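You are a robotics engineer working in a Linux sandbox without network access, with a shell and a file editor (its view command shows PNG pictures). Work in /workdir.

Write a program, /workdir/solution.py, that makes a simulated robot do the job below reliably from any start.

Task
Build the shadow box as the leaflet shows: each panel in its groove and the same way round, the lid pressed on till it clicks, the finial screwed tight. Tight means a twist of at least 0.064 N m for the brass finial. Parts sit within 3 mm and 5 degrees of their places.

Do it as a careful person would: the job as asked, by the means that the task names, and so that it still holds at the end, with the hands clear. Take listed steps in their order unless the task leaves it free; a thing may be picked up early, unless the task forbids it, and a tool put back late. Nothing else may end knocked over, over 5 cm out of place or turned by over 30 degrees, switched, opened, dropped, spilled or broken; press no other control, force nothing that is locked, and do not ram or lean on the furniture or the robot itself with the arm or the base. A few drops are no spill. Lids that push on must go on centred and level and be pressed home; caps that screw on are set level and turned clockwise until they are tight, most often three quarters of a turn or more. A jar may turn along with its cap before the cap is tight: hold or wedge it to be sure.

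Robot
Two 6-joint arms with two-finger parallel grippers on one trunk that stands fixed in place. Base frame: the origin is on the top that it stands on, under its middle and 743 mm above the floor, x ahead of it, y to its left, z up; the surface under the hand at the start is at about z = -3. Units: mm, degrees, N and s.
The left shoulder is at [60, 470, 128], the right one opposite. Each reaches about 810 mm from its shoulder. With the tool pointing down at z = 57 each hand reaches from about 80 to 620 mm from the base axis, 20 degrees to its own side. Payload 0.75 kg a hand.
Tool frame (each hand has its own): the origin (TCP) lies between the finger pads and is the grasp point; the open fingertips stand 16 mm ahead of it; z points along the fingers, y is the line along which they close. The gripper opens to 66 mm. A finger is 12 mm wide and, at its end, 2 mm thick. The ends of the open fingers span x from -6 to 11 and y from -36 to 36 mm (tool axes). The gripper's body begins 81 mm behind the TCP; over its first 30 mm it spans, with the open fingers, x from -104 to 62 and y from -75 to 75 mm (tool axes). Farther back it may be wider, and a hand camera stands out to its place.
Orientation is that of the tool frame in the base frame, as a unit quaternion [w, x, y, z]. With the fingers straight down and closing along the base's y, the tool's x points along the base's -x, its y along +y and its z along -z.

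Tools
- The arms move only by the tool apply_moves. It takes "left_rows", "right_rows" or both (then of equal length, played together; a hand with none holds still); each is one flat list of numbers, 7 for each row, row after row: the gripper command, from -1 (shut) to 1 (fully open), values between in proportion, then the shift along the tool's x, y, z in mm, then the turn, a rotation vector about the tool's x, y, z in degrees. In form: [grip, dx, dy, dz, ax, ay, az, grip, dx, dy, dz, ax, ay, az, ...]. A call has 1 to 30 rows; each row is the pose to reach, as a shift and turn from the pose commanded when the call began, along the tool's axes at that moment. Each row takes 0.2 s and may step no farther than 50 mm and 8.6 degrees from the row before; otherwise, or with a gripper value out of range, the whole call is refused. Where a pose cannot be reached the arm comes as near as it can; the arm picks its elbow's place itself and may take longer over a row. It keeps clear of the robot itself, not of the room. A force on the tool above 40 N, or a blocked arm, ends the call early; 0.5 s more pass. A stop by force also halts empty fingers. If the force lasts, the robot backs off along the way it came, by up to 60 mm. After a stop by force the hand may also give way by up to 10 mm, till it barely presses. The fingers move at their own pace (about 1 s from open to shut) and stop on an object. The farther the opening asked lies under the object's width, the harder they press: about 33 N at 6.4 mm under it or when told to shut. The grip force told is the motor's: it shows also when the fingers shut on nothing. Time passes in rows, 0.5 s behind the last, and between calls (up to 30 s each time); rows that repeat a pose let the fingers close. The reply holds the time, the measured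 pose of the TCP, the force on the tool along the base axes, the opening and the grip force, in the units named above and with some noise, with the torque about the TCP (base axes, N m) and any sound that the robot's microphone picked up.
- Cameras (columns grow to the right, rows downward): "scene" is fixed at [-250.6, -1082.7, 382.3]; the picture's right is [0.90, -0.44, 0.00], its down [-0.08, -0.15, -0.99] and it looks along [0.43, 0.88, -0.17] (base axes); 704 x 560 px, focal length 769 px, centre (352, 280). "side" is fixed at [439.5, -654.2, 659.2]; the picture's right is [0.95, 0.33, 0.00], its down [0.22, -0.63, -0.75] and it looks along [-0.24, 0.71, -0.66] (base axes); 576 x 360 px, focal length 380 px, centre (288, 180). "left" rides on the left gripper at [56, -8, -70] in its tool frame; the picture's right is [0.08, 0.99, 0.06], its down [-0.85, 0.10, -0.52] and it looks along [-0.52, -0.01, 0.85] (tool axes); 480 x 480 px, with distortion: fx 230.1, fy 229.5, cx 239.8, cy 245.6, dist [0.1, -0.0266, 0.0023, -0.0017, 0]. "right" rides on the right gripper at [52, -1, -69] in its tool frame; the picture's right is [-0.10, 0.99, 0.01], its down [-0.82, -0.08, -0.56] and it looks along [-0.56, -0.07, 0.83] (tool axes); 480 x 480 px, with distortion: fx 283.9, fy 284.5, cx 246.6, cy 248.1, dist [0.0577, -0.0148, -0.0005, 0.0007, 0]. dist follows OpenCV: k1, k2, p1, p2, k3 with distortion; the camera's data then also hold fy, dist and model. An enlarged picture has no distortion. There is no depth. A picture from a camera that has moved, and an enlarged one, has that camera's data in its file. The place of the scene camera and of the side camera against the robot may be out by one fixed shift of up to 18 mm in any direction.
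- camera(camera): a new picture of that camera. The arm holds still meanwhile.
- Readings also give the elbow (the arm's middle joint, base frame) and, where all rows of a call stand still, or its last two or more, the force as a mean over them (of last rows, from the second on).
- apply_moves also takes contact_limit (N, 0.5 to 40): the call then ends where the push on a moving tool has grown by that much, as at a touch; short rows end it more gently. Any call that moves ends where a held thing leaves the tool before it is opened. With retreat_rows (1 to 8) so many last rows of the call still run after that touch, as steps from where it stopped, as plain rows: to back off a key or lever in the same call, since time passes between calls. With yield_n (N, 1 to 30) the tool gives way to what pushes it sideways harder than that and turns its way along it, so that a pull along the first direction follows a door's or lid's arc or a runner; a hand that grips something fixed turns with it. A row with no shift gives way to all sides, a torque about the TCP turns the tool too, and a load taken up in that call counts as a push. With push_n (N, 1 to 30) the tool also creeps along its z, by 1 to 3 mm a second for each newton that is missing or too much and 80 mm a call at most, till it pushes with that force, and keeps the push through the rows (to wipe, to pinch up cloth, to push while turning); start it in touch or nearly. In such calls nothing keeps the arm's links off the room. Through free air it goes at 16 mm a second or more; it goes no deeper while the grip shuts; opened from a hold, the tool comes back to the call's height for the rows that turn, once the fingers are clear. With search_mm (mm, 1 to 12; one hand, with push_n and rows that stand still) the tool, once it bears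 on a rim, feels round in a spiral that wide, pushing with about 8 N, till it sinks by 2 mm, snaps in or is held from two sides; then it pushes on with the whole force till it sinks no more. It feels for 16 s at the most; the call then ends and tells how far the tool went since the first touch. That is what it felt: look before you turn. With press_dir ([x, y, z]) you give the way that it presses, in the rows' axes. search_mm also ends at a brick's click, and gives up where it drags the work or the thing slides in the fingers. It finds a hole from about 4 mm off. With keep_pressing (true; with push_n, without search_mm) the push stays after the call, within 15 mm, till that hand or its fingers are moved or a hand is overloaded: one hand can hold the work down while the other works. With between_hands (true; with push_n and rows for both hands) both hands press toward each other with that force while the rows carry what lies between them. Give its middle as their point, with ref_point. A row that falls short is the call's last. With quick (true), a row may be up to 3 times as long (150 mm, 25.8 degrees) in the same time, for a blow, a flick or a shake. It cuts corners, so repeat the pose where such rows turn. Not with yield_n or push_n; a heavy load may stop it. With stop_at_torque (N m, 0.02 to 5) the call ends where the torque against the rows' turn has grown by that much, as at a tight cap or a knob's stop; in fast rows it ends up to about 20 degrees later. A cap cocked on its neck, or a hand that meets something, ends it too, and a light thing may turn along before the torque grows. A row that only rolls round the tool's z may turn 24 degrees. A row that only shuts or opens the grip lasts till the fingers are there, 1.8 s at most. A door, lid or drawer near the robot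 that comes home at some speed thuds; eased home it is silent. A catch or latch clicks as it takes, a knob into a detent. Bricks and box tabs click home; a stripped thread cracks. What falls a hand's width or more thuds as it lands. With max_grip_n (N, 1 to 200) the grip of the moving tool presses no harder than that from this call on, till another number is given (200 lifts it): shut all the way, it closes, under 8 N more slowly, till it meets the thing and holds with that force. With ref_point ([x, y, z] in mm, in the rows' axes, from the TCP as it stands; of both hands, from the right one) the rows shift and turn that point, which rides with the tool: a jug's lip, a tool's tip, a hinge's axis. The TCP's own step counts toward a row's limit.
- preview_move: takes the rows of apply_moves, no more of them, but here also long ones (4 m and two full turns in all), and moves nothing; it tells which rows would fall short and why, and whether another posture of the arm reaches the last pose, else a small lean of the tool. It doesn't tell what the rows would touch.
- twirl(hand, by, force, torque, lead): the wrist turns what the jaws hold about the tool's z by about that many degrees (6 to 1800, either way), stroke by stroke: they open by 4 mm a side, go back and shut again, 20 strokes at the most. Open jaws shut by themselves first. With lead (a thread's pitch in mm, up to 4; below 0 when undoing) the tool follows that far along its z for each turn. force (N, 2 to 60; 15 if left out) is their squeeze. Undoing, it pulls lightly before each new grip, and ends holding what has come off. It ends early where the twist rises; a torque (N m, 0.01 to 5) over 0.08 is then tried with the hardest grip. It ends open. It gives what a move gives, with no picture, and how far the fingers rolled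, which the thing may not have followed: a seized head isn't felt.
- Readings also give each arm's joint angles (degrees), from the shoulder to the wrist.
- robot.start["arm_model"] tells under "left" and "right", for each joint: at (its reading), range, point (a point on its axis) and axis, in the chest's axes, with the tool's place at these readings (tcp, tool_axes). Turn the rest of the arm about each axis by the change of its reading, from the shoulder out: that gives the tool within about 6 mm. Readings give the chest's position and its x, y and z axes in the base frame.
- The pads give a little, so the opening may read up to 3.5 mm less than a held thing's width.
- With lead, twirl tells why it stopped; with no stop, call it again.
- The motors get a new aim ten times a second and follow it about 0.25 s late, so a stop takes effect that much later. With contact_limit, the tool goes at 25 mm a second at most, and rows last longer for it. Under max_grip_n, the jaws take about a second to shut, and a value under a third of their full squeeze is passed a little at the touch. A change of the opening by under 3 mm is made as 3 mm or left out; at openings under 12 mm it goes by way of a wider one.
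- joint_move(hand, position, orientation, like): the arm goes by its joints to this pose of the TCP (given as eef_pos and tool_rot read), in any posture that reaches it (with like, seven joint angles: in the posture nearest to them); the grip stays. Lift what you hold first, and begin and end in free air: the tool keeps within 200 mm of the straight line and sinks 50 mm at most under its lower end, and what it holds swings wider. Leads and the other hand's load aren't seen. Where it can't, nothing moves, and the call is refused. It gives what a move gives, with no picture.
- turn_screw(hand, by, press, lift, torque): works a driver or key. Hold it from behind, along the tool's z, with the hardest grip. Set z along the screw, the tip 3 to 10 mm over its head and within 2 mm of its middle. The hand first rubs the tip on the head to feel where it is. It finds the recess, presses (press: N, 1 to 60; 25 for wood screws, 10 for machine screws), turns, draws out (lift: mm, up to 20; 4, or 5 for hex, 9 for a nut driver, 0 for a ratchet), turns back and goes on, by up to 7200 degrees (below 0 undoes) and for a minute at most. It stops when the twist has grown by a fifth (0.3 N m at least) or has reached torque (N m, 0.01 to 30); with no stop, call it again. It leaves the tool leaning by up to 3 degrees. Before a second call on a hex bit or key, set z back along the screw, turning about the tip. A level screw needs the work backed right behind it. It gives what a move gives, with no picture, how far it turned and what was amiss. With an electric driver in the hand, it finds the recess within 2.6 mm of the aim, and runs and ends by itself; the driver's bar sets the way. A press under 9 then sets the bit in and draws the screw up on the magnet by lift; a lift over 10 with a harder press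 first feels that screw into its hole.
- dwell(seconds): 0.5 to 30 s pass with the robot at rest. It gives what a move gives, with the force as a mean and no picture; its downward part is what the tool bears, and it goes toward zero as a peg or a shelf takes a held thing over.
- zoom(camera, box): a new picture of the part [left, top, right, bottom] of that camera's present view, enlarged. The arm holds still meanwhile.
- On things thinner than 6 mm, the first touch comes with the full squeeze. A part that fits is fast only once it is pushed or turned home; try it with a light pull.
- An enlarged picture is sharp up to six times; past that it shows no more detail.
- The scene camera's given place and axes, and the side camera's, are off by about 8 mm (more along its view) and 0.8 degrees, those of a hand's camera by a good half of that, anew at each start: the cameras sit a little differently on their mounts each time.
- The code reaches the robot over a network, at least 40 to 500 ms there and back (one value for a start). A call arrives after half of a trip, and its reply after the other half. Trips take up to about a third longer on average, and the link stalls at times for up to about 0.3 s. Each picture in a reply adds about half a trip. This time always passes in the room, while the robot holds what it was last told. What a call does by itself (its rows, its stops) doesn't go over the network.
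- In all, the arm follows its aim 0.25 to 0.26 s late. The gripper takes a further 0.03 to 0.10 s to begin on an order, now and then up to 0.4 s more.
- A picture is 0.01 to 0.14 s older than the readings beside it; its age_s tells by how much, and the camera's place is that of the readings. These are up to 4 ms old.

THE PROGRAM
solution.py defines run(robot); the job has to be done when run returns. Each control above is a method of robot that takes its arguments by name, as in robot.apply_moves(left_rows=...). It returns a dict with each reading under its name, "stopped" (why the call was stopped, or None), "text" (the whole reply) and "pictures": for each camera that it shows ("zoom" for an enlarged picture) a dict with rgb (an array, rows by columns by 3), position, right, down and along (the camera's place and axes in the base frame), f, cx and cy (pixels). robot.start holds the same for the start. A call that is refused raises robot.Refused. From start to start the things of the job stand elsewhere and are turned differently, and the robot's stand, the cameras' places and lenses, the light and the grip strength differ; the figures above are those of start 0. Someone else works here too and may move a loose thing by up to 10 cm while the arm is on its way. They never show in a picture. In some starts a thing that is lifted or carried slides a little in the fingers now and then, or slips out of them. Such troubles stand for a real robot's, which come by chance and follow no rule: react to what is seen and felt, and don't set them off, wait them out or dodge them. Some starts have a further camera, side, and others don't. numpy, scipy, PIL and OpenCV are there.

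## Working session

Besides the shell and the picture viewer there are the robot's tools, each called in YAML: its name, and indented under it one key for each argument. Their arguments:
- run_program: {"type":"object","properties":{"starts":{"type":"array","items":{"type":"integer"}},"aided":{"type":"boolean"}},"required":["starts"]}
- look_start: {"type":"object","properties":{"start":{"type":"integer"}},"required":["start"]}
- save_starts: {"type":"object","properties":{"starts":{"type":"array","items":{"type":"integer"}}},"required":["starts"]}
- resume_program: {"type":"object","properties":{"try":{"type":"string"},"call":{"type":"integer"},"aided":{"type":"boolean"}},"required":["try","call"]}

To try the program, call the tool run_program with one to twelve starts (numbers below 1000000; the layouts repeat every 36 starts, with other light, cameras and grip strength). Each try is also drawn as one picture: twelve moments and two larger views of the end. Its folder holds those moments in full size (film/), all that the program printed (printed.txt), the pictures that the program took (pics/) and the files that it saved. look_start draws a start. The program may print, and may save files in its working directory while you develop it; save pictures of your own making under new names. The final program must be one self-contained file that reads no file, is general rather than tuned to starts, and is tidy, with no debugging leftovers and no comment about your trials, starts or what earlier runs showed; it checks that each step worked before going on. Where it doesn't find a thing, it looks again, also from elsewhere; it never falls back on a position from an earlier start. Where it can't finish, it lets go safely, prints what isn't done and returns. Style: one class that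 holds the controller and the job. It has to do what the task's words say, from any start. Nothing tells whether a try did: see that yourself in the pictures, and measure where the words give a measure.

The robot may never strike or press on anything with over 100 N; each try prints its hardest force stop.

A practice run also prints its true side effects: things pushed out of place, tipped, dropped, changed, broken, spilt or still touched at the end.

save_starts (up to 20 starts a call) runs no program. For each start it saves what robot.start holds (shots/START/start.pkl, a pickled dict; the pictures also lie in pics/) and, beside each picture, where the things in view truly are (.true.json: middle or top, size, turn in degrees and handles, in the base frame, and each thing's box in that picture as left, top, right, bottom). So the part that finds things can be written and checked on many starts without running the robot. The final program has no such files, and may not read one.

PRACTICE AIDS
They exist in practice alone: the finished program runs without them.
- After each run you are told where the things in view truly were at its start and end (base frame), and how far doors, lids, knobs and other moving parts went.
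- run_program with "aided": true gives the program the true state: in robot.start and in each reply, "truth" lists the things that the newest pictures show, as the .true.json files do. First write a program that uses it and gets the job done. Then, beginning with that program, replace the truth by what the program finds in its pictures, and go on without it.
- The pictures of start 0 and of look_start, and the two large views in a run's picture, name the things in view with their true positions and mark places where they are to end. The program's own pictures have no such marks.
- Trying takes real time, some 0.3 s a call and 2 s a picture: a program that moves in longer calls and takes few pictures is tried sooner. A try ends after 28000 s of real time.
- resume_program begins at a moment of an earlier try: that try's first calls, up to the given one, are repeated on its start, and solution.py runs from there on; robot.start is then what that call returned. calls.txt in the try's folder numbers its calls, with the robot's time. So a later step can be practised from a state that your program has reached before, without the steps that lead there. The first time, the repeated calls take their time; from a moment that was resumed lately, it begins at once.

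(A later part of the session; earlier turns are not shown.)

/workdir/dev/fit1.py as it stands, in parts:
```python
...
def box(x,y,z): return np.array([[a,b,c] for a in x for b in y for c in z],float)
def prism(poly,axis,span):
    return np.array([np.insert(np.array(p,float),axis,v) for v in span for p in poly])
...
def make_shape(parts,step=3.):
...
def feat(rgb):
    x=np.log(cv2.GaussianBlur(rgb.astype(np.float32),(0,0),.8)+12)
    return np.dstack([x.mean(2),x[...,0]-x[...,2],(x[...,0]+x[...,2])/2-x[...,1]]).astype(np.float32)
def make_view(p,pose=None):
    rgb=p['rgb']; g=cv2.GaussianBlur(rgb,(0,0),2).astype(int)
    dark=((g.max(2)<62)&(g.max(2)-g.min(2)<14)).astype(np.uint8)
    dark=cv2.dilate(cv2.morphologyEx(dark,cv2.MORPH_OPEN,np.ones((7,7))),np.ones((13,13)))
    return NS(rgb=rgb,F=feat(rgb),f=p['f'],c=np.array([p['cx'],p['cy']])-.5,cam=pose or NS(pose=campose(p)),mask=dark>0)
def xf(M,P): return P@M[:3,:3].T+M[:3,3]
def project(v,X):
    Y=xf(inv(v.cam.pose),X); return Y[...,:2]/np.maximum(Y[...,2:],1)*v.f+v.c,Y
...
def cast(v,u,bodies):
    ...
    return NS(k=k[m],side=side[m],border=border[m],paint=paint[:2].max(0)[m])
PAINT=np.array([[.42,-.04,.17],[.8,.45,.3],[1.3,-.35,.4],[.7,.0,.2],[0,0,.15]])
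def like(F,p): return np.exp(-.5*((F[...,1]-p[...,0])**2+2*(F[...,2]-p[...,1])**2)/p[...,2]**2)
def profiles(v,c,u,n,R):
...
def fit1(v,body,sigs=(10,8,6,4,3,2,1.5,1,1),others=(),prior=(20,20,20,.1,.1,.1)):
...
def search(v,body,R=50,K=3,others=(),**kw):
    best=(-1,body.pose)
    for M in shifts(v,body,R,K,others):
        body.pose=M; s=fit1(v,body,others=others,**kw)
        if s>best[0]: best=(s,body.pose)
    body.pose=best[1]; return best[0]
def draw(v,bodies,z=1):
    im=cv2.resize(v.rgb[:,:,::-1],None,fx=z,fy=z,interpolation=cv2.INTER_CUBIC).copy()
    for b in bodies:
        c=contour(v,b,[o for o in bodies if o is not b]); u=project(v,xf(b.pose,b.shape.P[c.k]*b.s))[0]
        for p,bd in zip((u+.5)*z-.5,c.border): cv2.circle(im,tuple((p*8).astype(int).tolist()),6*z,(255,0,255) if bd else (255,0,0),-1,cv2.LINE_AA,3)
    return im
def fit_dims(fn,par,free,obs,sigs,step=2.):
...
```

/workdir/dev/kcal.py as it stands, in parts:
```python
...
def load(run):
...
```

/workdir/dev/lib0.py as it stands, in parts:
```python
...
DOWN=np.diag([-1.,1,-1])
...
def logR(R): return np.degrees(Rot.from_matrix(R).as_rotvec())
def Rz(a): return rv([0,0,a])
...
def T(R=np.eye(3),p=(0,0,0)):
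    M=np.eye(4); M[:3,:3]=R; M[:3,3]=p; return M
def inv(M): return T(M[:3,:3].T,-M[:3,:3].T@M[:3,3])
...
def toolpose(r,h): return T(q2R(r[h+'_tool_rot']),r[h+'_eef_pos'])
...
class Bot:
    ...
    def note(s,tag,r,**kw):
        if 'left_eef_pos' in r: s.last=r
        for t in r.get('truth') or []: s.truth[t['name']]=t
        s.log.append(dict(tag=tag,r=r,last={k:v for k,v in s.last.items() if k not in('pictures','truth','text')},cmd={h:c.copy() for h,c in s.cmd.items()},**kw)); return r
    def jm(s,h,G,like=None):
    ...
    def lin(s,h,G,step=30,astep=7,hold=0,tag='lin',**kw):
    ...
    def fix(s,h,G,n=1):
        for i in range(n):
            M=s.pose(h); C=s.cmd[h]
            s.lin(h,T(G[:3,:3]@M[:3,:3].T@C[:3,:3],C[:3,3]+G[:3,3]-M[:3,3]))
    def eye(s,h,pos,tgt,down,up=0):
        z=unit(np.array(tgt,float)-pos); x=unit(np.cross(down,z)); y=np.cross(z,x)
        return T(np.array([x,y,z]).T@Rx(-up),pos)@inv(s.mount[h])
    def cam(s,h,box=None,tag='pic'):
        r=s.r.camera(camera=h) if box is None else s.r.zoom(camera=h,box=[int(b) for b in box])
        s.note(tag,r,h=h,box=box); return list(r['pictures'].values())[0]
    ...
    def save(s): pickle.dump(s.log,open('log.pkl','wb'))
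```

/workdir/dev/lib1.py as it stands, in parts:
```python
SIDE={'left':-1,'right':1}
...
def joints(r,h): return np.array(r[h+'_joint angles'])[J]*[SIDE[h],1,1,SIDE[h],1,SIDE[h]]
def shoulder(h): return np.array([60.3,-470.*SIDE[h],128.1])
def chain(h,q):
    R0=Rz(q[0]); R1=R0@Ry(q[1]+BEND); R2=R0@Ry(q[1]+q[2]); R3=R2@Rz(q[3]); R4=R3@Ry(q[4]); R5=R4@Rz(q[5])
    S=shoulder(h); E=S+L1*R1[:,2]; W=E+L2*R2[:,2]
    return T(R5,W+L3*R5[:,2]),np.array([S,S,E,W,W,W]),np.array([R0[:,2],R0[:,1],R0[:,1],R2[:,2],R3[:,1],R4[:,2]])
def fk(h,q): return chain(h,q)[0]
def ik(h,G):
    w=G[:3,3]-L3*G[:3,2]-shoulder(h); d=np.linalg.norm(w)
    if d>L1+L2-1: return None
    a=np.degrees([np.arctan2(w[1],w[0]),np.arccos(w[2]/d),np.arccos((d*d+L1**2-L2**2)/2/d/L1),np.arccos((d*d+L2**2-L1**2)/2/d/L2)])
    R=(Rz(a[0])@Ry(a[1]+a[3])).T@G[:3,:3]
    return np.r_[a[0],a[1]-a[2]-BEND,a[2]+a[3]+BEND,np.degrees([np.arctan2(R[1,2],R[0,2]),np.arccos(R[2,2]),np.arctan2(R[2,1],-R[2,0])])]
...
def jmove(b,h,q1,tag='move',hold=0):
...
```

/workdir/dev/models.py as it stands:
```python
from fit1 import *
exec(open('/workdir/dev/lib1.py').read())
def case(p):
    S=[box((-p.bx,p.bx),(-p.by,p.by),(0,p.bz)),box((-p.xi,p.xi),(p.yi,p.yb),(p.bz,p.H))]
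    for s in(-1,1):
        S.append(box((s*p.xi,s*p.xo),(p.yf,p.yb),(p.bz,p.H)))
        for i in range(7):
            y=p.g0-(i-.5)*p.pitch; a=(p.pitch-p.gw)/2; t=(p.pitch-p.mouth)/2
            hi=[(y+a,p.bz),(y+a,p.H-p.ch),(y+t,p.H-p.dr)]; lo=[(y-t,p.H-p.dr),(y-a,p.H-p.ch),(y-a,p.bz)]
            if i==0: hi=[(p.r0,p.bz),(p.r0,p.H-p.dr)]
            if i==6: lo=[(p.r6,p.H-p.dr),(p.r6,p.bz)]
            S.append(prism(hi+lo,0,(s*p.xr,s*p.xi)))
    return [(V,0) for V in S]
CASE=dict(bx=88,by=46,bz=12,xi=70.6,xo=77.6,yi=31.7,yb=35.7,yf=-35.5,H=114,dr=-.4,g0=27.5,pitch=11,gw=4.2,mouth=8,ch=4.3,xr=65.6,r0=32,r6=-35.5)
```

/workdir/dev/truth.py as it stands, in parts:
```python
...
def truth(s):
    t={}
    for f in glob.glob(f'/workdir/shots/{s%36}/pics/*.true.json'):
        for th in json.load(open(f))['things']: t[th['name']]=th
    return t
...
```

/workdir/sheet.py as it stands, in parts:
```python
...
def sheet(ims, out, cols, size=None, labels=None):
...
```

```bash
cd /workdir
cat > /tmp/a.py <<'E'
import sys; sys.path[:0]=['dev','.']
from models import *; from sheet import sheet; from truth import truth
ims=[]
for s in range(108,120):
    L=pickle.load(open(f'runs/007_start{s}/log.pkl','rb')); c=truth(s)['shadow box leaflet']; C=T(Rz(c['yaw']),c['centre'])
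    E=[e for e in L if e['tag']=='leafz']; o=[]
    for e,x0 in zip(E,(-215,0)):
        v=make_view(e['r']['pictures']['zoom']); a,t=np.meshgrid(np.arange(x0,x0+215,.7),np.arange(290,60,-.7))
        P=np.dstack([a,-96+t*np.sin(np.radians(28)),-132+t*np.cos(np.radians(28))]); u=project(v,xf(C,P))[0].astype(np.float32)
        o.append(cv2.remap(v.rgb[:,:,::-1],u[...,0],u[...,1],cv2.INTER_LINEAR))
    ims.append(np.hstack(o))
sheet(ims,'v/a.jpg',3,None,list(range(12)))
E
python3 /tmp/a.py
```

```text
(no output)
```

View /workdir/v/a.jpg

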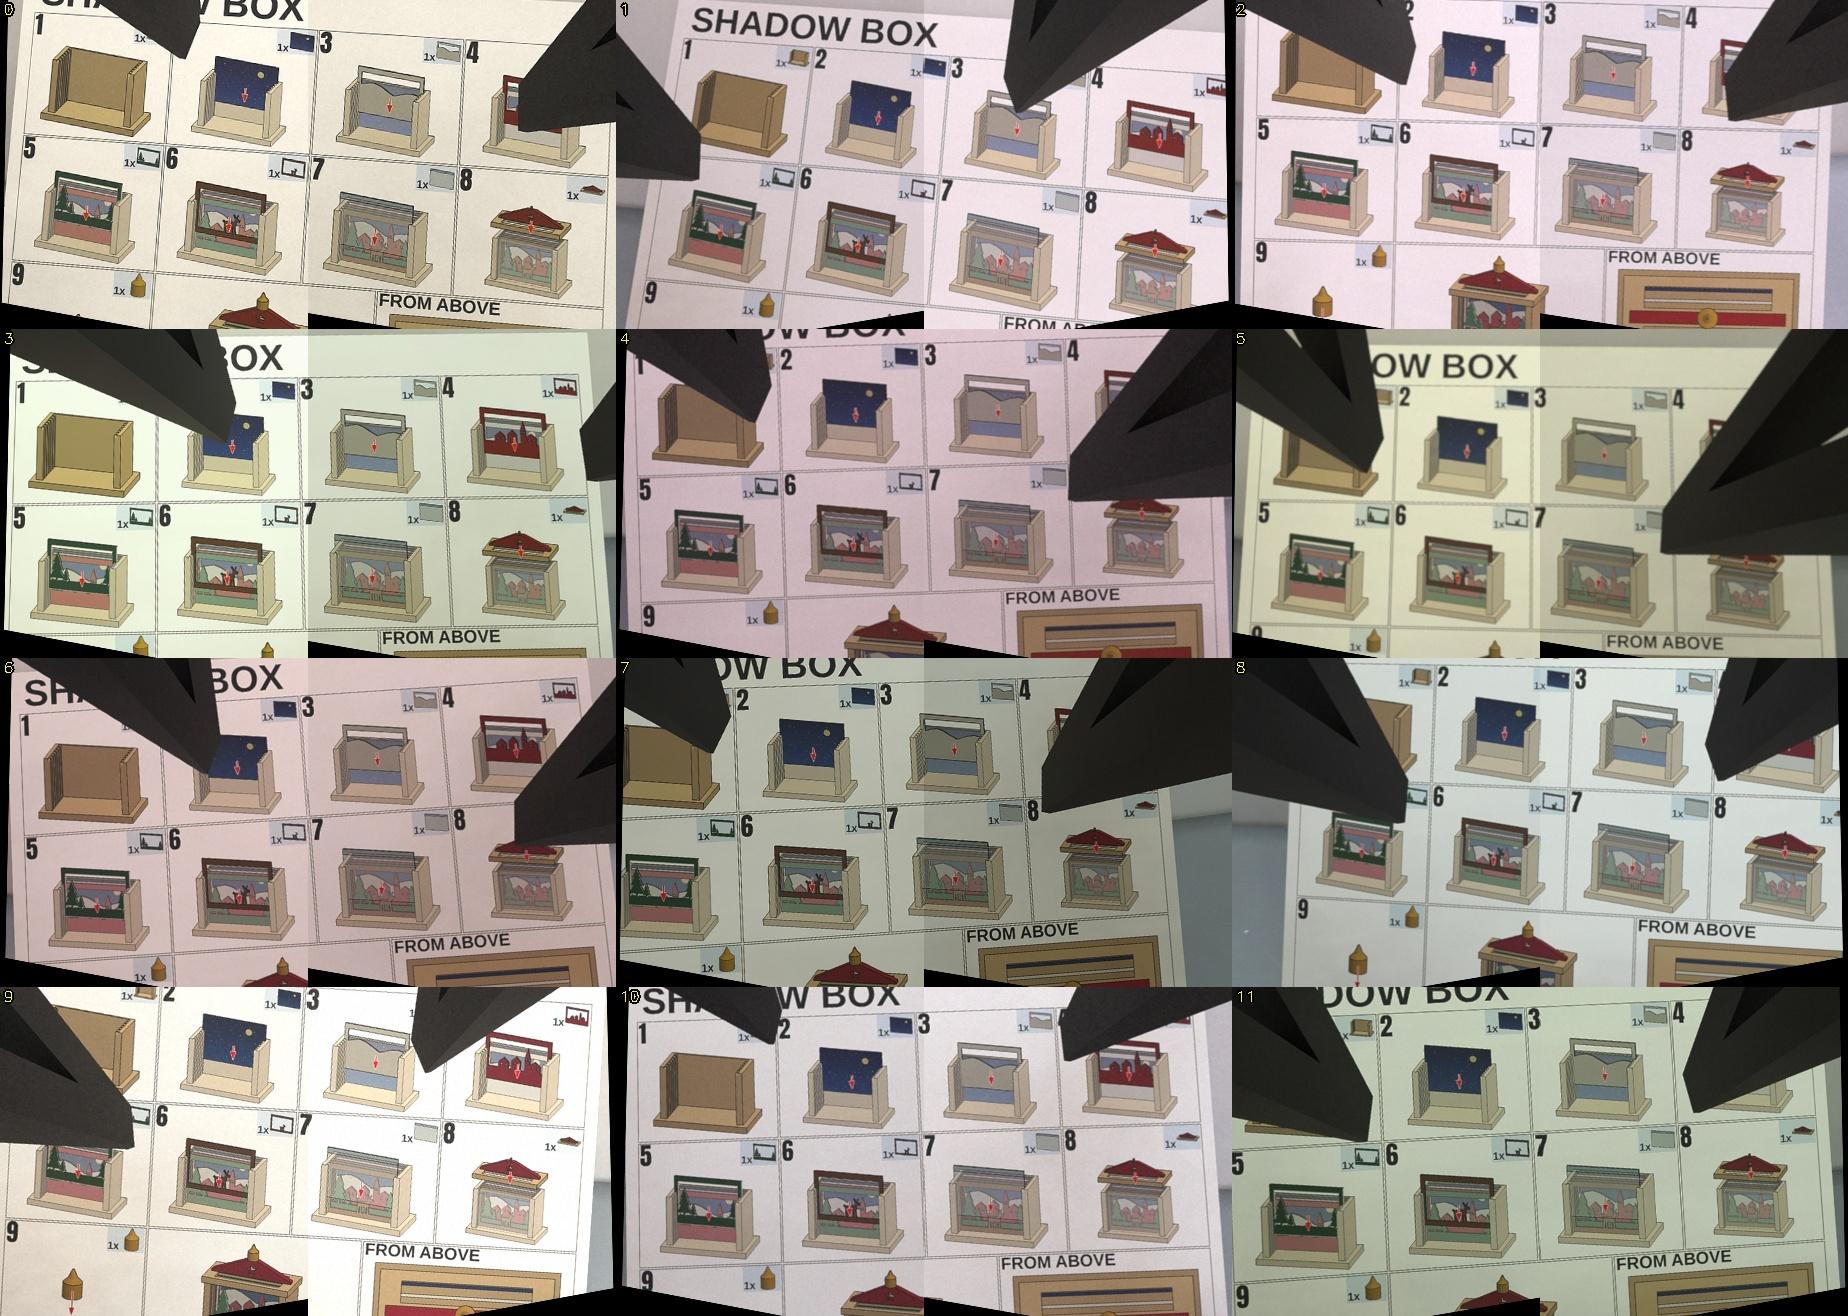

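```bash
cd /workdir
python3 - <<'E'
s=open('dev/fit1.py').read()
s=s.replace("def make_view(p,pose=None):","def make_view(p,pose=None,wb=0):").replace("F=feat(rgb),","F=feat(rgb)-np.float32(wb),")
s=s.replace("""PAINT=np.array([[.42,-.04,.17],[.8,.45,.3],[1.3,-.35,.4],[.7,.0,.2],[0,0,.15]])
def like(F,p): return np.exp(-.5*((F[...,1]-p[...,0])**2+2*(F[...,2]-p[...,1])**2)/p[...,2]**2)""",
"""PAINT=np.array([[.52,-.04,.17,0,9],[.8,.45,.3,0,9],[1.3,-.35,.4,0,9],[.75,.0,.2,0,9],[0.1,0,.3,-1.3,.45]])
def like(F,p): return np.exp(-.5*(((F[...,1]-p[...,0])**2+2*(F[...,2]-p[...,1])**2)/p[...,2]**2+((F[...,0]-p[...,3])/p[...,4])**2))
def table_tone(pics):
    F=np.vstack([feat(p['rgb'])[:180:4,::4].reshape(-1,3) for p in pics]); m=np.median(F,0)
    for r in(.2,.1,.05): m=np.median(F[np.linalg.norm((F-m)*[.2,1,1],axis=1)<r],0)
    return m""")
open('dev/fit1.py','w').write(s)
s=open('dev/models.py').read()
s=s[:s.index('CASE=')]+'''CASE=dict(bx=88,by=45.9,bz=10.66,xi=70.76,xo=77.84,yi=31.5,yb=35.63,yf=-35.27,H=112.2,dr=-.08,g0=27.58,pitch=11.03,gw=3.74,mouth=7.77,ch=6.4,xr=65.7,r0=32,r6=-35.4)
def lid(p):
    S=[(box((-p.ax,p.ax),(s*p.iy,s*p.ay),(0,p.h)),0) for s in(-1,1)]+[(box((s*p.ix,s*p.ax),(-p.iy,p.iy),(0,p.h)),0) for s in(-1,1)]
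    S=[(box((-p.ax,p.ax),(s*p.iy,s*p.ay),(p.t,p.h)),0) for s in(-1,1)]+[(box((s*p.ix,s*p.ax),(-p.iy,p.iy),(p.t,p.h)),0) for s in(-1,1)]
    S+=[(box((-p.ax,p.ax),(s*(p.ay-4),s*p.ay),(0,p.t)),0) for s in(-1,1)]+[(box((s*(p.ax-4),s*p.ax),(4-p.ay,p.ay-4),(0,p.t)),0) for s in(-1,1)]
    S.append((box((-p.ix,p.ix),(-p.bar,p.bar),(p.t,p.h)),0))
    S.append((prism([(s*x,z) for s in(-1,1) for x,z in((p.gx,p.h),(p.gx,p.g1),(p.tx,p.g2))],1,(p.gc-p.gy,p.gc+p.gy)),1))
    S.append((prism([(p.sr*np.cos(a),p.gc+p.sr*np.sin(a)) for a in np.arange(10)*np.pi/5],2,(p.g2,p.sz)),2))
    return S
LID=dict(ax=82.6,ay=40.1,h=13,t=8,ix=66,iy=25,bar=8,gx=75,g1=20,tx=10,g2=45,gy=6,gc=0,sr=2.8,sz=53)
def fingers(p,o=66):
    return [(np.array([[x,s*(o/2+y),z] for xs,ys,z in(((p.x0,p.x1),(p.i0,p.o0),16),((p.x2,p.x3),(p.i1,p.o1),-20)) for x in xs for y in ys]),4) for s in(-1,1)]
FING=dict(x0=-4,x1=5,i0=0,o0=1.5,x2=-12,x3=13,i1=1,o1=15)
from truth import truth
def scale(s):
    t=truth(s); return np.sum([t[n]['size'] for n in('grooved case','gabled lid','slotted board')])/(176+92+114.55+165.2+80.2+53+190+210+16)
def load7(s):
    L=pickle.load(open(f'/workdir/runs/007_start{s}/log.pkl','rb'))
    for e in L:
        if 'zoom' in e['r'].get('pictures',{}): e['p']=e['r']['pictures']['zoom']
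    wb={h:table_tone([e['p'] for e in L if e['tag']=='survey' and e['h']==h]) for h in SIDE}
    return L,wb
'''
open('dev/models.py','w').write(s)
E
cat > /tmp/a.py <<'E'
import sys; sys.path[:0]=['dev','.']
from models import *; from sheet import sheet
import fit1 as F1
sh=make_shape(case(NS(**CASE))); lsh=make_shape(lid(NS(**LID))); fsh=make_shape(fingers(NS(**FING)),1.); lo=[];fo=[]
oc=F1.contour
def c2(v,b,o=()):
    c=oc(v,b,o)
    if b.shape.paint[0]==4:
        m=c.border&(b.shape.P[c.k,2]>-15); c=NS(**{k:x[m] for k,x in vars(c).items()})
    return c
F1.contour=c2
for s in range(108,120):
    L,wb=load7(s); t=truth(s); c=t['grooved case']; C=T(Rz(c['yaw']),[*c['centre'][:2],c['foot_top_z'][0]])
    for h in SIDE:
        o=[]
        for e in [e for e in L if e['tag']=='case_z' and e['h']==h][:3]:
            v=make_view(e['p'],wb=wb[h]); b=NS(shape=sh,s=scale(s),pose=C.copy()); sc=search(v,b,R=80)
            u=np.mgrid[0:480:6,0:480:6].reshape(2,-1).T; z,who,pa,up=cast(v,u,[b]); f=v.F[u[:,1],u[:,0]]
            o.append(np.r_[sc,np.median(f[(who==0)&(up>.8)],0),np.median(f[(who==0)&(up<.3)],0),np.median(f[who<0],0)])
        print(s,h[0],wb[h],np.mean(o,0),np.ptp(o,axis=0)[[7,8,9]])
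        e=[e for e in L if e['tag']=='finger' and e['h']==h][2]; v=make_view(e['p'],wb=wb[h]); v.mask[:]=0
        M=fk(h,joints(e['last'],h)); b=NS(shape=fsh,s=1,pose=M.copy(),M=M,pr=[.05]*3+[1e6]*3); sc=F1.fit1(v,b,sigs=(30,20,15,10,8,6,4,3),prior=(5,5,5,1e-4,1e-4,1e-4)); fo.append(([v],b))
    c=t['gabled lid']
    for e in [e for e in L if e['tag']=='gabled lid_z']:
        v=make_view(e['p'],wb=wb[e['h']]); b=NS(shape=lsh,s=scale(s),pose=T(Rz(c['yaw']),np.array(c['centre'])-[0,0,26])); sc=search(v,b,R=80); lo.append(([v],b))
par=fit_dims(lid,dict(LID),[k for k in LID if k not in('ax','ay')],lo,(6,5,4,3,3,2,2))
for vs,b in lo: search(vs[0],b,R=30)
par=fit_dims(lid,par,[k for k in LID if k not in('ax',)],lo,(3,2,2,1.5,1,1))
fit_dims(fingers,dict(FING),list(FING),fo,(8,6,4,3,2,2,1.5,1,1),step=1.)
d=np.array([np.r_[(inv(b.M)@b.pose)[:3,3],logR((inv(b.M)@b.pose)[:3,:3])] for v,b in fo]); print(d.mean(0),d.std(0))
sheet([draw(v[0],[b],2) for v,b in lo[:12:2]+fo[:2]],'v/a.jpg',4,(450,450))
E
OMP_NUM_THREADS=1 python3 /tmp/a.py | sed 's/  */ /g'
```

```text
108 l [ 5.19 -0. -0. ] [ 0.24 0.19 0.31 -0.06 -0.19 0.45 -0.08 0.01 0. -0. ] [0.18 0. 0. ]
108 r [ 5.13 -0.01 -0.01] [ 0.33 0.11 0.35 -0.06 -0.31 0.48 -0.08 -0.05 0.01 0. ] [0.17 0. 0. ]
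109 l [5.11 0.06 0.04] [ 0.42 0.12 0.43 -0.06 -0.29 0.55 -0.08 -0.02 0.02 -0. ] [0.16 0.05 0. ]
109 r [ 5.13 -0.06 0.03] [ 0.44 -0.02 0.43 -0.06 -0.41 0.54 -0.08 -0.2 0.02 0. ] [0.23 0.01 0. ]
110 l [ 5.21 -0.07 0.06] [ 0.28 0.17 0.38 -0.05 -0.29 0.55 -0.06 0.01 0.02 -0. ] [0.04 0.01 0. ]
110 r [ 5.11 -0.02 0.06] [ 0.4 0.11 0.41 -0.05 -0.35 0.54 -0.06 -0.06 0.03 -0.01] [0.1 0.01 0. ]
111 l [ 4.97 -0.05 -0.05] [ 0.5 0.27 0.45 -0.06 -0.22 0.61 -0.08 -0.06 0.08 -0.01] [0.13 0.09 0.01]
111 r [ 5.09 -0.08 -0.04] [ 0.49 0.15 0.5 -0.07 -0.26 0.63 -0.08 -0.09 0.1 -0.01] [0.07 0.08 0. ]
112 l [ 5.22 -0.03 0.08] [ 0.25 -0.04 0.37 -0.03 -0.43 0.52 -0.04 -0.04 0. -0. ] [0.14 0.01 0. ]
112 r [ 5.19 -0.05 0.07] [ 0.37 -0.05 0.37 -0.03 -0.38 0.45 -0.04 -0.11 0.01 -0. ] [0.1 0. 0. ]
113 l [ 5.05 0.03 -0.06] [ 0.27 0.21 0.36 -0.04 -0.25 0.48 -0.04 -0.03 0.05 0. ] [0.12 0.02 0. ]
113 r [ 5.09 0.01 -0.07] [ 0.28 0.24 0.39 -0.04 -0.15 0.5 -0.04 0.06 0.04 0. ] [0.07 0.01 0. ]
114 l [5.25 0.01 0.04] [ 0.28 -0.24 0.38 -0.02 -0.66 0.5 -0.02 -0.03 0. 0. ] [0.07 0. 0. ]
114 r [5.27 0.01 0.03] [ 0.38 -0.15 0.39 -0.02 -0.54 0.46 -0.03 -0.16 0.03 0. ] [0.11 0. 0. ]
115 l [ 4.94 -0.06 -0.05] [ 0.32 0.1 0.41 -0.05 -0.34 0.57 -0.06 -0.07 0.01 -0. ] [0.09 0. 0. ]
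115 r [ 5.28 -0.09 -0.04] [ 0.44 0.07 0.44 -0.05 -0.29 0.56 -0.06 -0.09 0.04 0. ] [0.07 0.01 0. ]
116 l [ 5.28 -0.17 -0.02] [ 0.4 0.08 0.36 -0.04 -0.34 0.45 -0.05 -0.05 0.03 -0. ] [0.18 0. 0. ]
116 r [ 5.26 -0.12 -0.02] [ 0.4 0.03 0.4 -0.04 -0.39 0.53 -0.04 -0.08 0.02 -0. ] [0.07 0. 0. ]
117 l [ 5.08 0. -0.01] [ 0.37 0.09 0.37 -0.03 -0.33 0.48 -0.03 -0.04 0.03 -0. ] [0.05 0.03 0. ]
117 r [ 5.22 -0.04 -0.01] [ 0.42 -0.06 0.4 -0.03 -0.43 0.47 -0.03 -0.11 0.03 -0. ] [0.08 0. 0. ]
118 l [ 5.17 -0.07 0.02] [ 0.25 -0.07 0.35 -0.03 -0.51 0.48 -0.04 0.01 0. 0. ] [0.05 0. 0. ]
118 r [ 5.3 -0.11 0. ] [ 0.35 -0.16 0.37 -0.03 -0.44 0.43 -0.04 -0.12 0.03 0. ] [0.1 0. 0. ]
119 l [ 4.78 -0.1 -0.07] [ 0.33 0.24 0.4 -0.06 -0.22 0.57 -0.08 0.07 0.02 -0. ] [0.05 0.02 0. ]
119 r [ 4.96 -0.06 -0.06] [ 0.4 0.31 0.38 -0.07 0.02 0.42 -0.08 -0. 0.02 -0. ] [0.11 0.02 0. ]
ax=82.60, ay=40.10, h=12.03, t=7.30, ix=61.89, iy=29.90, bar=9.04, gx=75.86, g1=15.91, tx=11.06, g2=45.04, gy=5.99, gc=-0.06, sr=2.42, sz=51.54 inl 0.809
ax=82.60, ay=40.12, h=12.01, t=7.19, ix=61.89, iy=29.90, bar=9.06, gx=75.89, g1=15.83, tx=11.06, g2=44.99, gy=6.00, gc=-0.06, sr=2.42, sz=51.59 inl 0.826
x0=-4.95, x1=5.28, i0=0.46, o0=2.14, x2=-17.92, x3=12.39, i1=4.12, o1=18.46 inl 0.946
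[ 3.68 0.34 0.82 0.03 0. -0.01] [4.11 3. 5.75 0.15 0.08 0.25]
```

View /workdir/v/a.jpg

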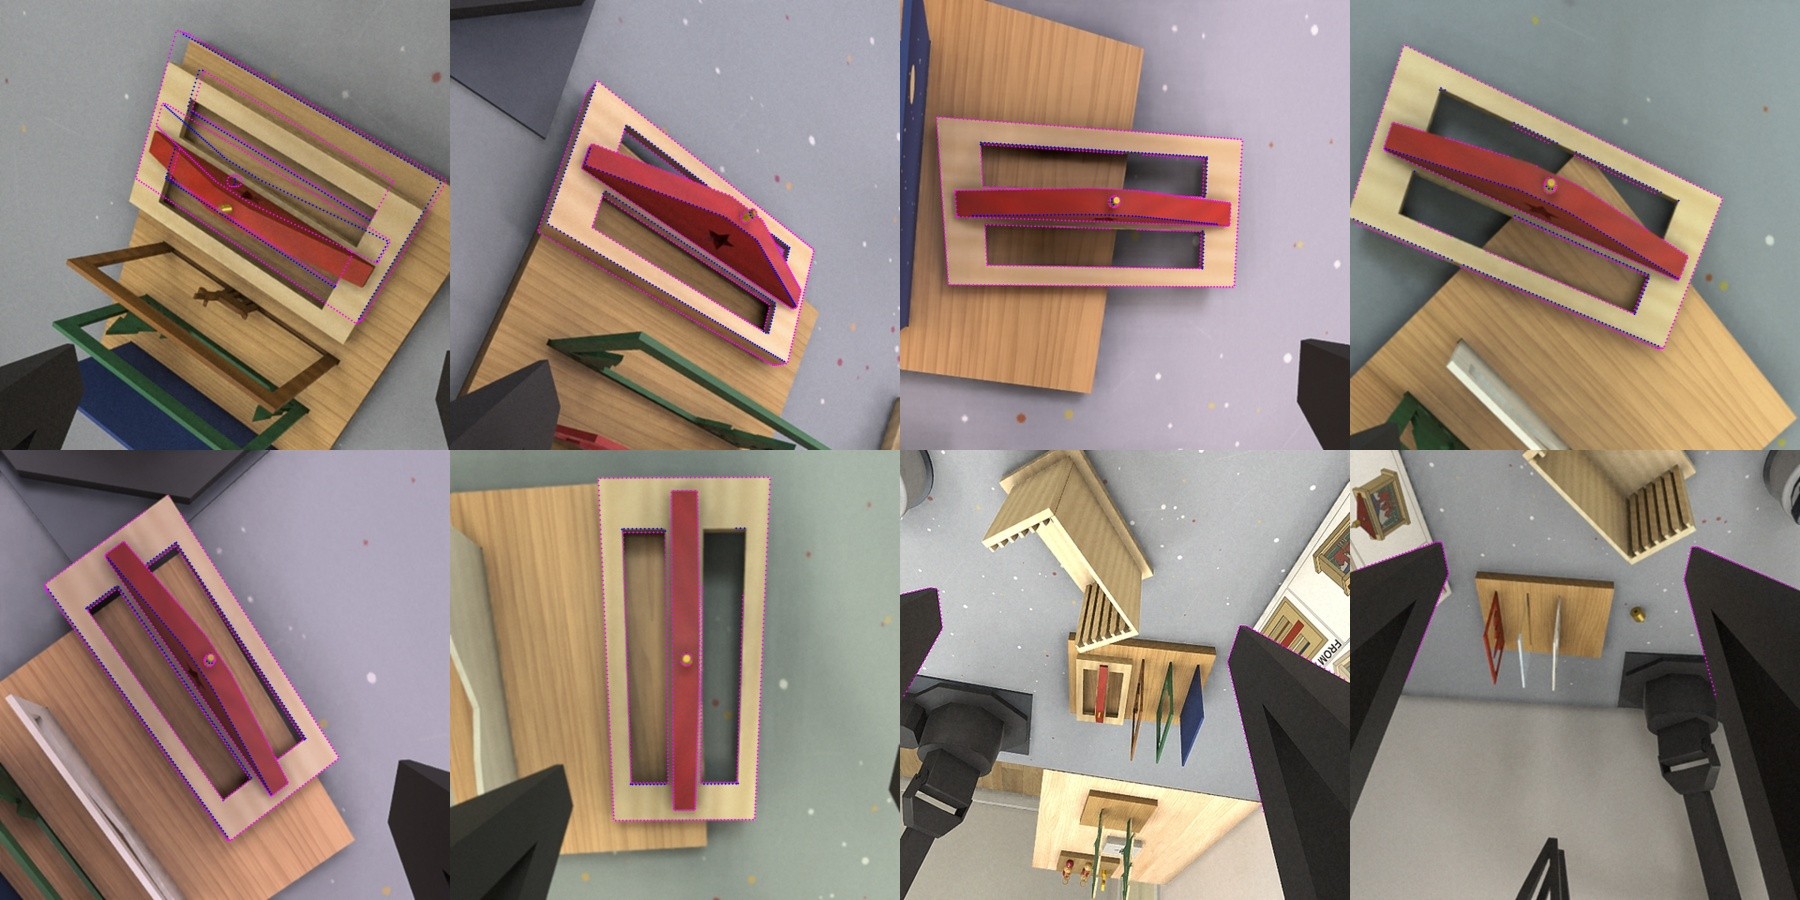

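```bash
cd /workdir
cat dev/lib0.py dev/lib1.py - > solution.py <<'E'
def run(robot):
    b=Bot(robot)
    try: go(b)
    finally: b.save()
def rows(b,h,Q,tag):
    D=[inv(b.cmd[h])@fk(h,q) for q in Q]
    r=b.r.apply_moves(**{h+'_rows':[float(x) for M in D for x in(b.grip[h],*M[:3,3],*logR(M[:3,:3]))]})
    b.cmd[h]=fk(h,Q[-1]); b.note(tag,r,h=h)
def go(b):
    rng=np.random.default_rng(1)
    home={h:T(DOWN,[260,-SIDE[h]*300,330]) for h in SIDE}
    for h in SIDE:
        b.lin(h,T(DOWN,[*b.cmd[h][:2,3]*.85+.15*shoulder(h)[:2],300])); b.jm(h,home[h])
    h='right'; G=T(Rz(90)@DOWN,[220,-10,215]); q0=ik(h,G); jmove(b,h,q0)
    A=np.array([1,1.5,2,1.5,1.5,1.5])
    for tag,prof in(('ramp1',[-1.5,-1.5,0,0]),('ramp3',[-1.5,-1.5,-1,-.5,0,0]),('ramp6',[-1.5,-1.5,-1.25,-1,-.75,-.5,-.25,0,0]),('dith',[1,-.9,.8,-.7,.6,-.5,.4,-.3,.2,-.1,0,0])):
        for k in range(10):
            q=q0+rng.uniform(-.3,.3,6); rows(b,h,[q+A*a for a in prof],tag)
            b.note(tag+'_d',b.r.dwell(seconds=2),h=h)
    c=b.truth['grooved case']; s=c['size'][0]/176; C=T(Rz(c['yaw']),[*c['centre'][:2],c['foot_top_z'][0]])
    Gs=[C@T(Rz(a)@DOWN,[0,33.5*s,112*s+4]) for a in(0,180)]; G=min(Gs,key=lambda G:abs(ik(h,G)[5]))
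    up=T(p=[0,0,60]); b.grip[h]=0
    jmove(b,h,ik(h,up@G)); b.fix(h,up@G,2); b.lin(h,inv(up)@b.cmd[h],step=10); b.fix(h,G)
    b.grip[h]=-1; r=b.lin(h,b.cmd[h],hold=3); print(r['right_opening'],r['right_gripper_force'],r['right_wrist_force'])
    b.lin(h,T(p=[0,0,40])@b.cmd[h],step=8); print(b.last['right_eef_pos'],G[:3,3]); b.cam('scene');b.cam('side');b.cam(h)
    M=T(p=[c['centre'][0]-80,c['centre'][1]-30,0])@T(Rz(-50))@T(p=-C[:3,3]*[1,1,0])
    b.lin(h,M@b.cmd[h],step=10,astep=4); b.cam('scene');b.cam('side');b.cam(h); b.lin(h,T(p=[0,0,-40])@b.cmd[h],step=5)
    b.grip[h]=0; b.lin(h,b.cmd[h],hold=2); b.lin(h,T(p=[0,0,100])@b.cmd[h])
E
```

```text
(no output)
```

run_program:
  starts: [111,24]
  aided: true

```text
start 111: the program crashed; ended at 109 s after 52 calls; force stops 0; side effects: none; picture: runs/008_start111/film.png
truly, at the start (base frame, mm): grooved case middle [299.0, 51.0, 57.0], turned -28.0 degrees; sky panel middle [393.0, -177.0, 53.0], turned 97.0 degrees; hills panel middle [309.0, -188.0, 53.0], turned 97.0 degrees; village panel middle [332.0, 306.0, 53.0], turned 98.0 degrees; forest panel middle [351.0, -182.0, 53.0], turned 97.0 degrees; stag panel middle [227.0, 291.0, 53.0], turned 98.0 degrees; clear pane middle [279.0, 298.0, 53.0], turned 98.0 degrees; gabled lid middle [239.0, -291.0, 37.0], turned -58.0 degrees; brass finial middle [93.0, 286.0, 7.0], turned -171.0 degrees; shadow box leaflet middle [521.0, 50.0, 129.0], turned -86.0 degrees; panel board middle [304.0, -188.0, 5.0], turned -83.0 degrees; slotted board middle [253.0, 294.0, 5.0], turned -82.0 degrees
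truly, at the end (base frame, mm): grooved case middle [299.0, 51.0, 57.0], turned -28.0 degrees; sky panel middle [393.0, -177.0, 53.0], turned 97.0 degrees; hills panel middle [309.0, -188.0, 53.0], turned 97.0 degrees; village panel middle [332.0, 306.0, 53.0], turned 98.0 degrees; forest panel middle [351.0, -182.0, 53.0], turned 97.0 degrees; stag panel middle [227.0, 291.0, 53.0], turned 98.0 degrees; clear pane middle [279.0, 298.0, 53.0], turned 98.0 degrees; gabled lid middle [239.0, -291.0, 37.0], turned -58.0 degrees; brass finial middle [93.0, 286.0, 7.0], turned -171.0 degrees; panel board middle [304.0, -188.0, 5.0], turned -83.0 degrees; slotted board middle [253.0, 294.0, 5.0], turned -82.0 degrees; shadow box leaflet middle [521.0, 50.0, 129.0], turned -86.0 degrees
Traceback (most recent call last):
  File "solution.py", line 125, in run
    try: go(b)
         ~~^^^
  File "solution.py", line 140, in go
    q=q0+rng.uniform(-.3,.3,6); rows(b,h,[q+A*a for a in prof],tag)
                                ~~~~^^^^^^^^^^^^^^^^^^^^^^^^^^^^^^^
  File "solution.py", line 129, in rows
    r=b.r.apply_moves(**{h+'_rows':[float(x) for M in D for x in(b.grip[h],*M[:3,3],*logR(M[:3,:3]))]})
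Refused: row 1 steps farther than a row can; nothing moved

start 24: the program crashed; ended at 124 s after 52 calls; force stops 0; side effects: none; picture: runs/008_start24/film.png
truly, at the start (base frame, mm): grooved case middle [276.0, -17.0, 52.0], turned -87.0 degrees; sky panel middle [326.0, -300.0, 49.0], turned 80.0 degrees; hills panel middle [399.0, 212.0, 49.0], turned -102.0 degrees; village panel middle [289.0, -294.0, 49.0], turned 81.0 degrees; forest panel middle [445.0, 203.0, 49.0], turned 78.0 degrees; stag panel middle [352.0, 222.0, 49.0], turned -102.0 degrees; clear pane middle [251.0, -287.0, 49.0], turned -100.0 degrees; gabled lid middle [152.0, -272.0, 38.0], turned -131.0 degrees; brass finial middle [242.0, 340.0, 7.0], turned -10.0 degrees; slotted board middle [375.0, 217.0, 5.0], turned -102.0 degrees; shadow box leaflet middle [525.0, -96.0, 130.0], turned -104.0 degrees; panel board middle [246.0, -287.0, 5.0], turned -100.0 degrees
truly, at the end (base frame, mm): grooved case middle [276.0, -17.0, 52.0], turned -87.0 degrees; sky panel middle [326.0, -300.0, 49.0], turned 80.0 degrees; hills panel middle [399.0, 212.0, 49.0], turned -102.0 degrees; village panel middle [289.0, -294.0, 49.0], turned 81.0 degrees; forest panel middle [445.0, 203.0, 49.0], turned 78.0 degrees; stag panel middle [352.0, 222.0, 49.0], turned -102.0 degrees; clear pane middle [251.0, -287.0, 49.0], turned -100.0 degrees; gabled lid middle [152.0, -272.0, 38.0], turned -131.0 degrees; brass finial middle [242.0, 340.0, 7.0], turned -10.0 degrees; shadow box leaflet middle [525.0, -96.0, 130.0], turned -104.0 degrees; slotted board middle [375.0, 217.0, 5.0], turned -102.0 degrees; panel board middle [246.0, -287.0, 5.0], turned -100.0 degrees
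Traceback (most recent call last):
  File "solution.py", line 125, in run
    try: go(b)
         ~~^^^
  File "solution.py", line 140, in go
    q=q0+rng.uniform(-.3,.3,6); rows(b,h,[q+A*a for a in prof],tag)
                                ~~~~^^^^^^^^^^^^^^^^^^^^^^^^^^^^^^^
  File "solution.py", line 129, in rows
    r=b.r.apply_moves(**{h+'_rows':[float(x) for M in D for x in(b.grip[h],*M[:3,3],*logR(M[:3,:3]))]})
Refused: row 1 steps farther than a row can; nothing moved
```

```bash
cd /workdir; cat > /tmp/a.py <<'E'
import sys; sys.path[:0]=['dev','.']
from models import *
for s in(111,24):
    L=pickle.load(open(f'runs/008_start{s}/log.pkl','rb')); h='right'
    for tag in('ramp1','ramp3','ramp6','dith'):
        for t in(tag,tag+'_d'):
            E=[e for e in L if e['tag']==t]; d=np.array([ik(h,e['cmd'][h])-joints(e['r'],h) for e in E]); p=np.array([(e['cmd'][h]@[0,0,100,1]-toolpose(e['r'],h)@[0,0,100,1])[:3] for e in E])
            print(t,d.mean(0),d.std(0),p.std(0))
def grav(h,q):
    M,P,A=chain(h,q); g=np.zeros(6)
    for m,c,n in((.8,(P[0]+P[2])/2,2),(.75,(P[2]+P[3])/2,3),(.9,P[3]+90*M[:3,2]-8*M[:3,0],6)):
        g[:n]+=(np.cross(c-P[:n],[0,0,-9.8e-3*m])*A[:n]).sum(1)
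    return g
for run in ['006_start1']+[f'007_start{s}' for s in range(108,113)]:
    L=pickle.load(open(f'runs/{run}/log.pkl','rb'))
    for h in SIDE:
        E=[e for e in L if e['tag']=='move' and e['h']==h]; Q=np.array([joints(e['r'],h) for e in E]); C=np.array([ik(h,e['cmd'][h]) for e in E]); G=np.array([grav(h,q) for q in Q]); o=[]
        for j in range(6):
            dq=np.diff(C[:,j]); k=abs(dq)>2; X=np.c_[np.ones(len(dq)),G[1:,j],np.sign(dq)][k]; y=(C-Q)[1:,j][k]
            w=np.linalg.solve(X.T@X+.05*np.eye(3),X.T@y); o.append(' '.join('%.2f'%x for x in[*w,(y-X@w).std()]))
        print(h[0],' | '.join(o))
print(G.mean(0))
E
python3 /tmp/a.py | sed 's/  */ /g; s/0\././g'
```

```text
ramp1 [ .22 -.36 -.25 .2 -.04 .15] [.18 .46 .71 .05 .44 .16] [1.65 1.31 2.09]
ramp1_d [ .22 -.44 -.29 .18 -.14 .11] [.18 .48 .71 .06 .45 .16] [1.62 1.42 2.07]
ramp3 [ .39 -.6 .1 .18 -.03 .25] [.14 .24 .43 .11 .28 .11] [.78 1.06 1.11]
ramp3_d [ .39 -.61 .09 .17 -.05 .23] [.14 .23 .44 .12 .27 .11] [.83 1.08 1.11]
ramp6 [ .32 -.49 -.07 .15 -.08 .06] [.09 .1 .14 .07 .06 .1 ] [.61 .58 1.32]
ramp6_d [ .32 -.49 -.07 .12 -.08 .06] [.09 .1 .14 .07 .06 .1 ] [.47 .53 1.32]
dith nan nan nan
dith_d nan nan nan
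ramp1 [ .15 -.77 .25 .17 -.12 .42] [.15 .34 .63 .13 .31 .21] [.89 1.26 1.02]
ramp1_d [ .15 -.81 .23 .14 -.17 .4 ] [.15 .32 .62 .12 .27 .19] [1.09 1.41 1.07]
ramp3 [ .28 -.58 -.08 .16 .08 .43] [.06 .18 .33 .06 .15 .13] [.63 .7 1.04]
ramp3_d [ .28 -.58 -.11 .14 .03 .43] [.06 .18 .32 .06 .16 .13] [.62 .79 1.1 ]
ramp6 [ .25 -.62 .03 .02 -.01 .43] [.12 .03 .08 .03 .04 .09] [.94 .12 .11]
ramp6_d [ .25 -.62 -. .02 -.01 .43] [.12 .03 .04 .03 .04 .09] [.94 .07 .15]
dith nan nan nan
dith_d nan nan nan
l -.10 .00 .25 .14 | .02 -.18 .63 .21 | .07 -.12 .41 .33 | .03 -.75 .13 .14 | -.03 -.49 .10 .23 | -.13 -.47 .36 .20
r .02 .00 .31 .12 | .04 -.18 .63 .20 | .43 -.20 .40 .37 | -.06 -.60 .14 .15 | -.09 -.45 .04 .24 | .06 -.02 .42 .18
l -.04 .00 .31 .15 | -.33 -.11 .55 .19 | 1.76 -.56 .49 .30 | .01 -.54 .16 .14 | -.12 -.28 .08 .22 | -.04 -.24 .43 .16
r .02 .00 .18 .14 | -.09 -.16 .55 .11 | -.19 -.02 .37 .22 | .02 -.47 .19 .13 | -.11 -.55 .09 .22 | .08 .02 .38 .21
l -.08 .00 .21 .14 | .04 -.18 .51 .36 | 1.80 -.57 .27 .62 | -.01 -.71 .16 .11 | -.11 .02 .08 .37 | -.19 .10 .27 .10
r .00 .00 .29 .14 | -.17 -.14 .55 .22 | .60 -.26 .51 .32 | .05 -.81 .16 .15 | -.07 -.39 .11 .23 | .09 .17 .40 .20
l .04 .00 .19 .21 | -.39 -.08 .55 .31 | .00 -.12 .46 .49 | -.03 -1.07 .12 .12 | -.08 .05 .20 .24 | -.01 -.48 .35 .24
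r .01 .00 .35 .24 | .02 -.14 .60 .27 | -.81 .07 .53 .32 | .04 -.46 .18 .15 | .06 -.50 .05 .24 | .09 -.34 .37 .20
l -.01 .00 .21 .15 | -.03 -.17 .56 .14 | -.14 -.06 .41 .21 | -.01 -.83 .14 .16 | -.03 -.37 .13 .18 | -.15 .14 .19 .23
r .04 .00 .36 .15 | .12 -.17 .67 .23 | .97 -.39 .56 .38 | .02 -.91 .09 .14 | -.09 -.14 .09 .31 | .17 .23 .27 .20
l .05 .00 .28 .18 | -.15 -.15 .54 .22 | .23 -.15 .55 .32 | -.11 -.65 .16 .12 | -.13 -.25 .14 .26 | -.02 .02 .38 .19
r -.01 .00 .17 .16 | .10 -.20 .54 .23 | .90 -.34 .45 .33 | .10 -.50 .11 .11 | -.03 -.59 .13 .22 | .10 -.27 .40 .16
[ . 5.45 3.61 -. -.03 . ]/tmp/a.py:8: RuntimeWarning: Mean of empty slice.
  print(t,d.mean(0),d.std(0),p.std(0))
numpy/_core/_methods.py:144: RuntimeWarning: invalid value encountered in scalar divide
  ret = ret.dtype.type(ret / rcount)
numpy/_core/_methods.py:222: RuntimeWarning: Degrees of freedom <= 0 for slice
  ret = _var(a, axis=axis, dtype=dtype, out=out, ddof=ddof,
numpy/_core/_methods.py:180: RuntimeWarning: invalid value encountered in divide
  arrmean = um.true_divide(arrmean, div, out=arrmean,
numpy/_core/_methods.py:214: RuntimeWarning: invalid value encountered in scalar divide
  ret = ret.dtype.type(ret / rcount)
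```

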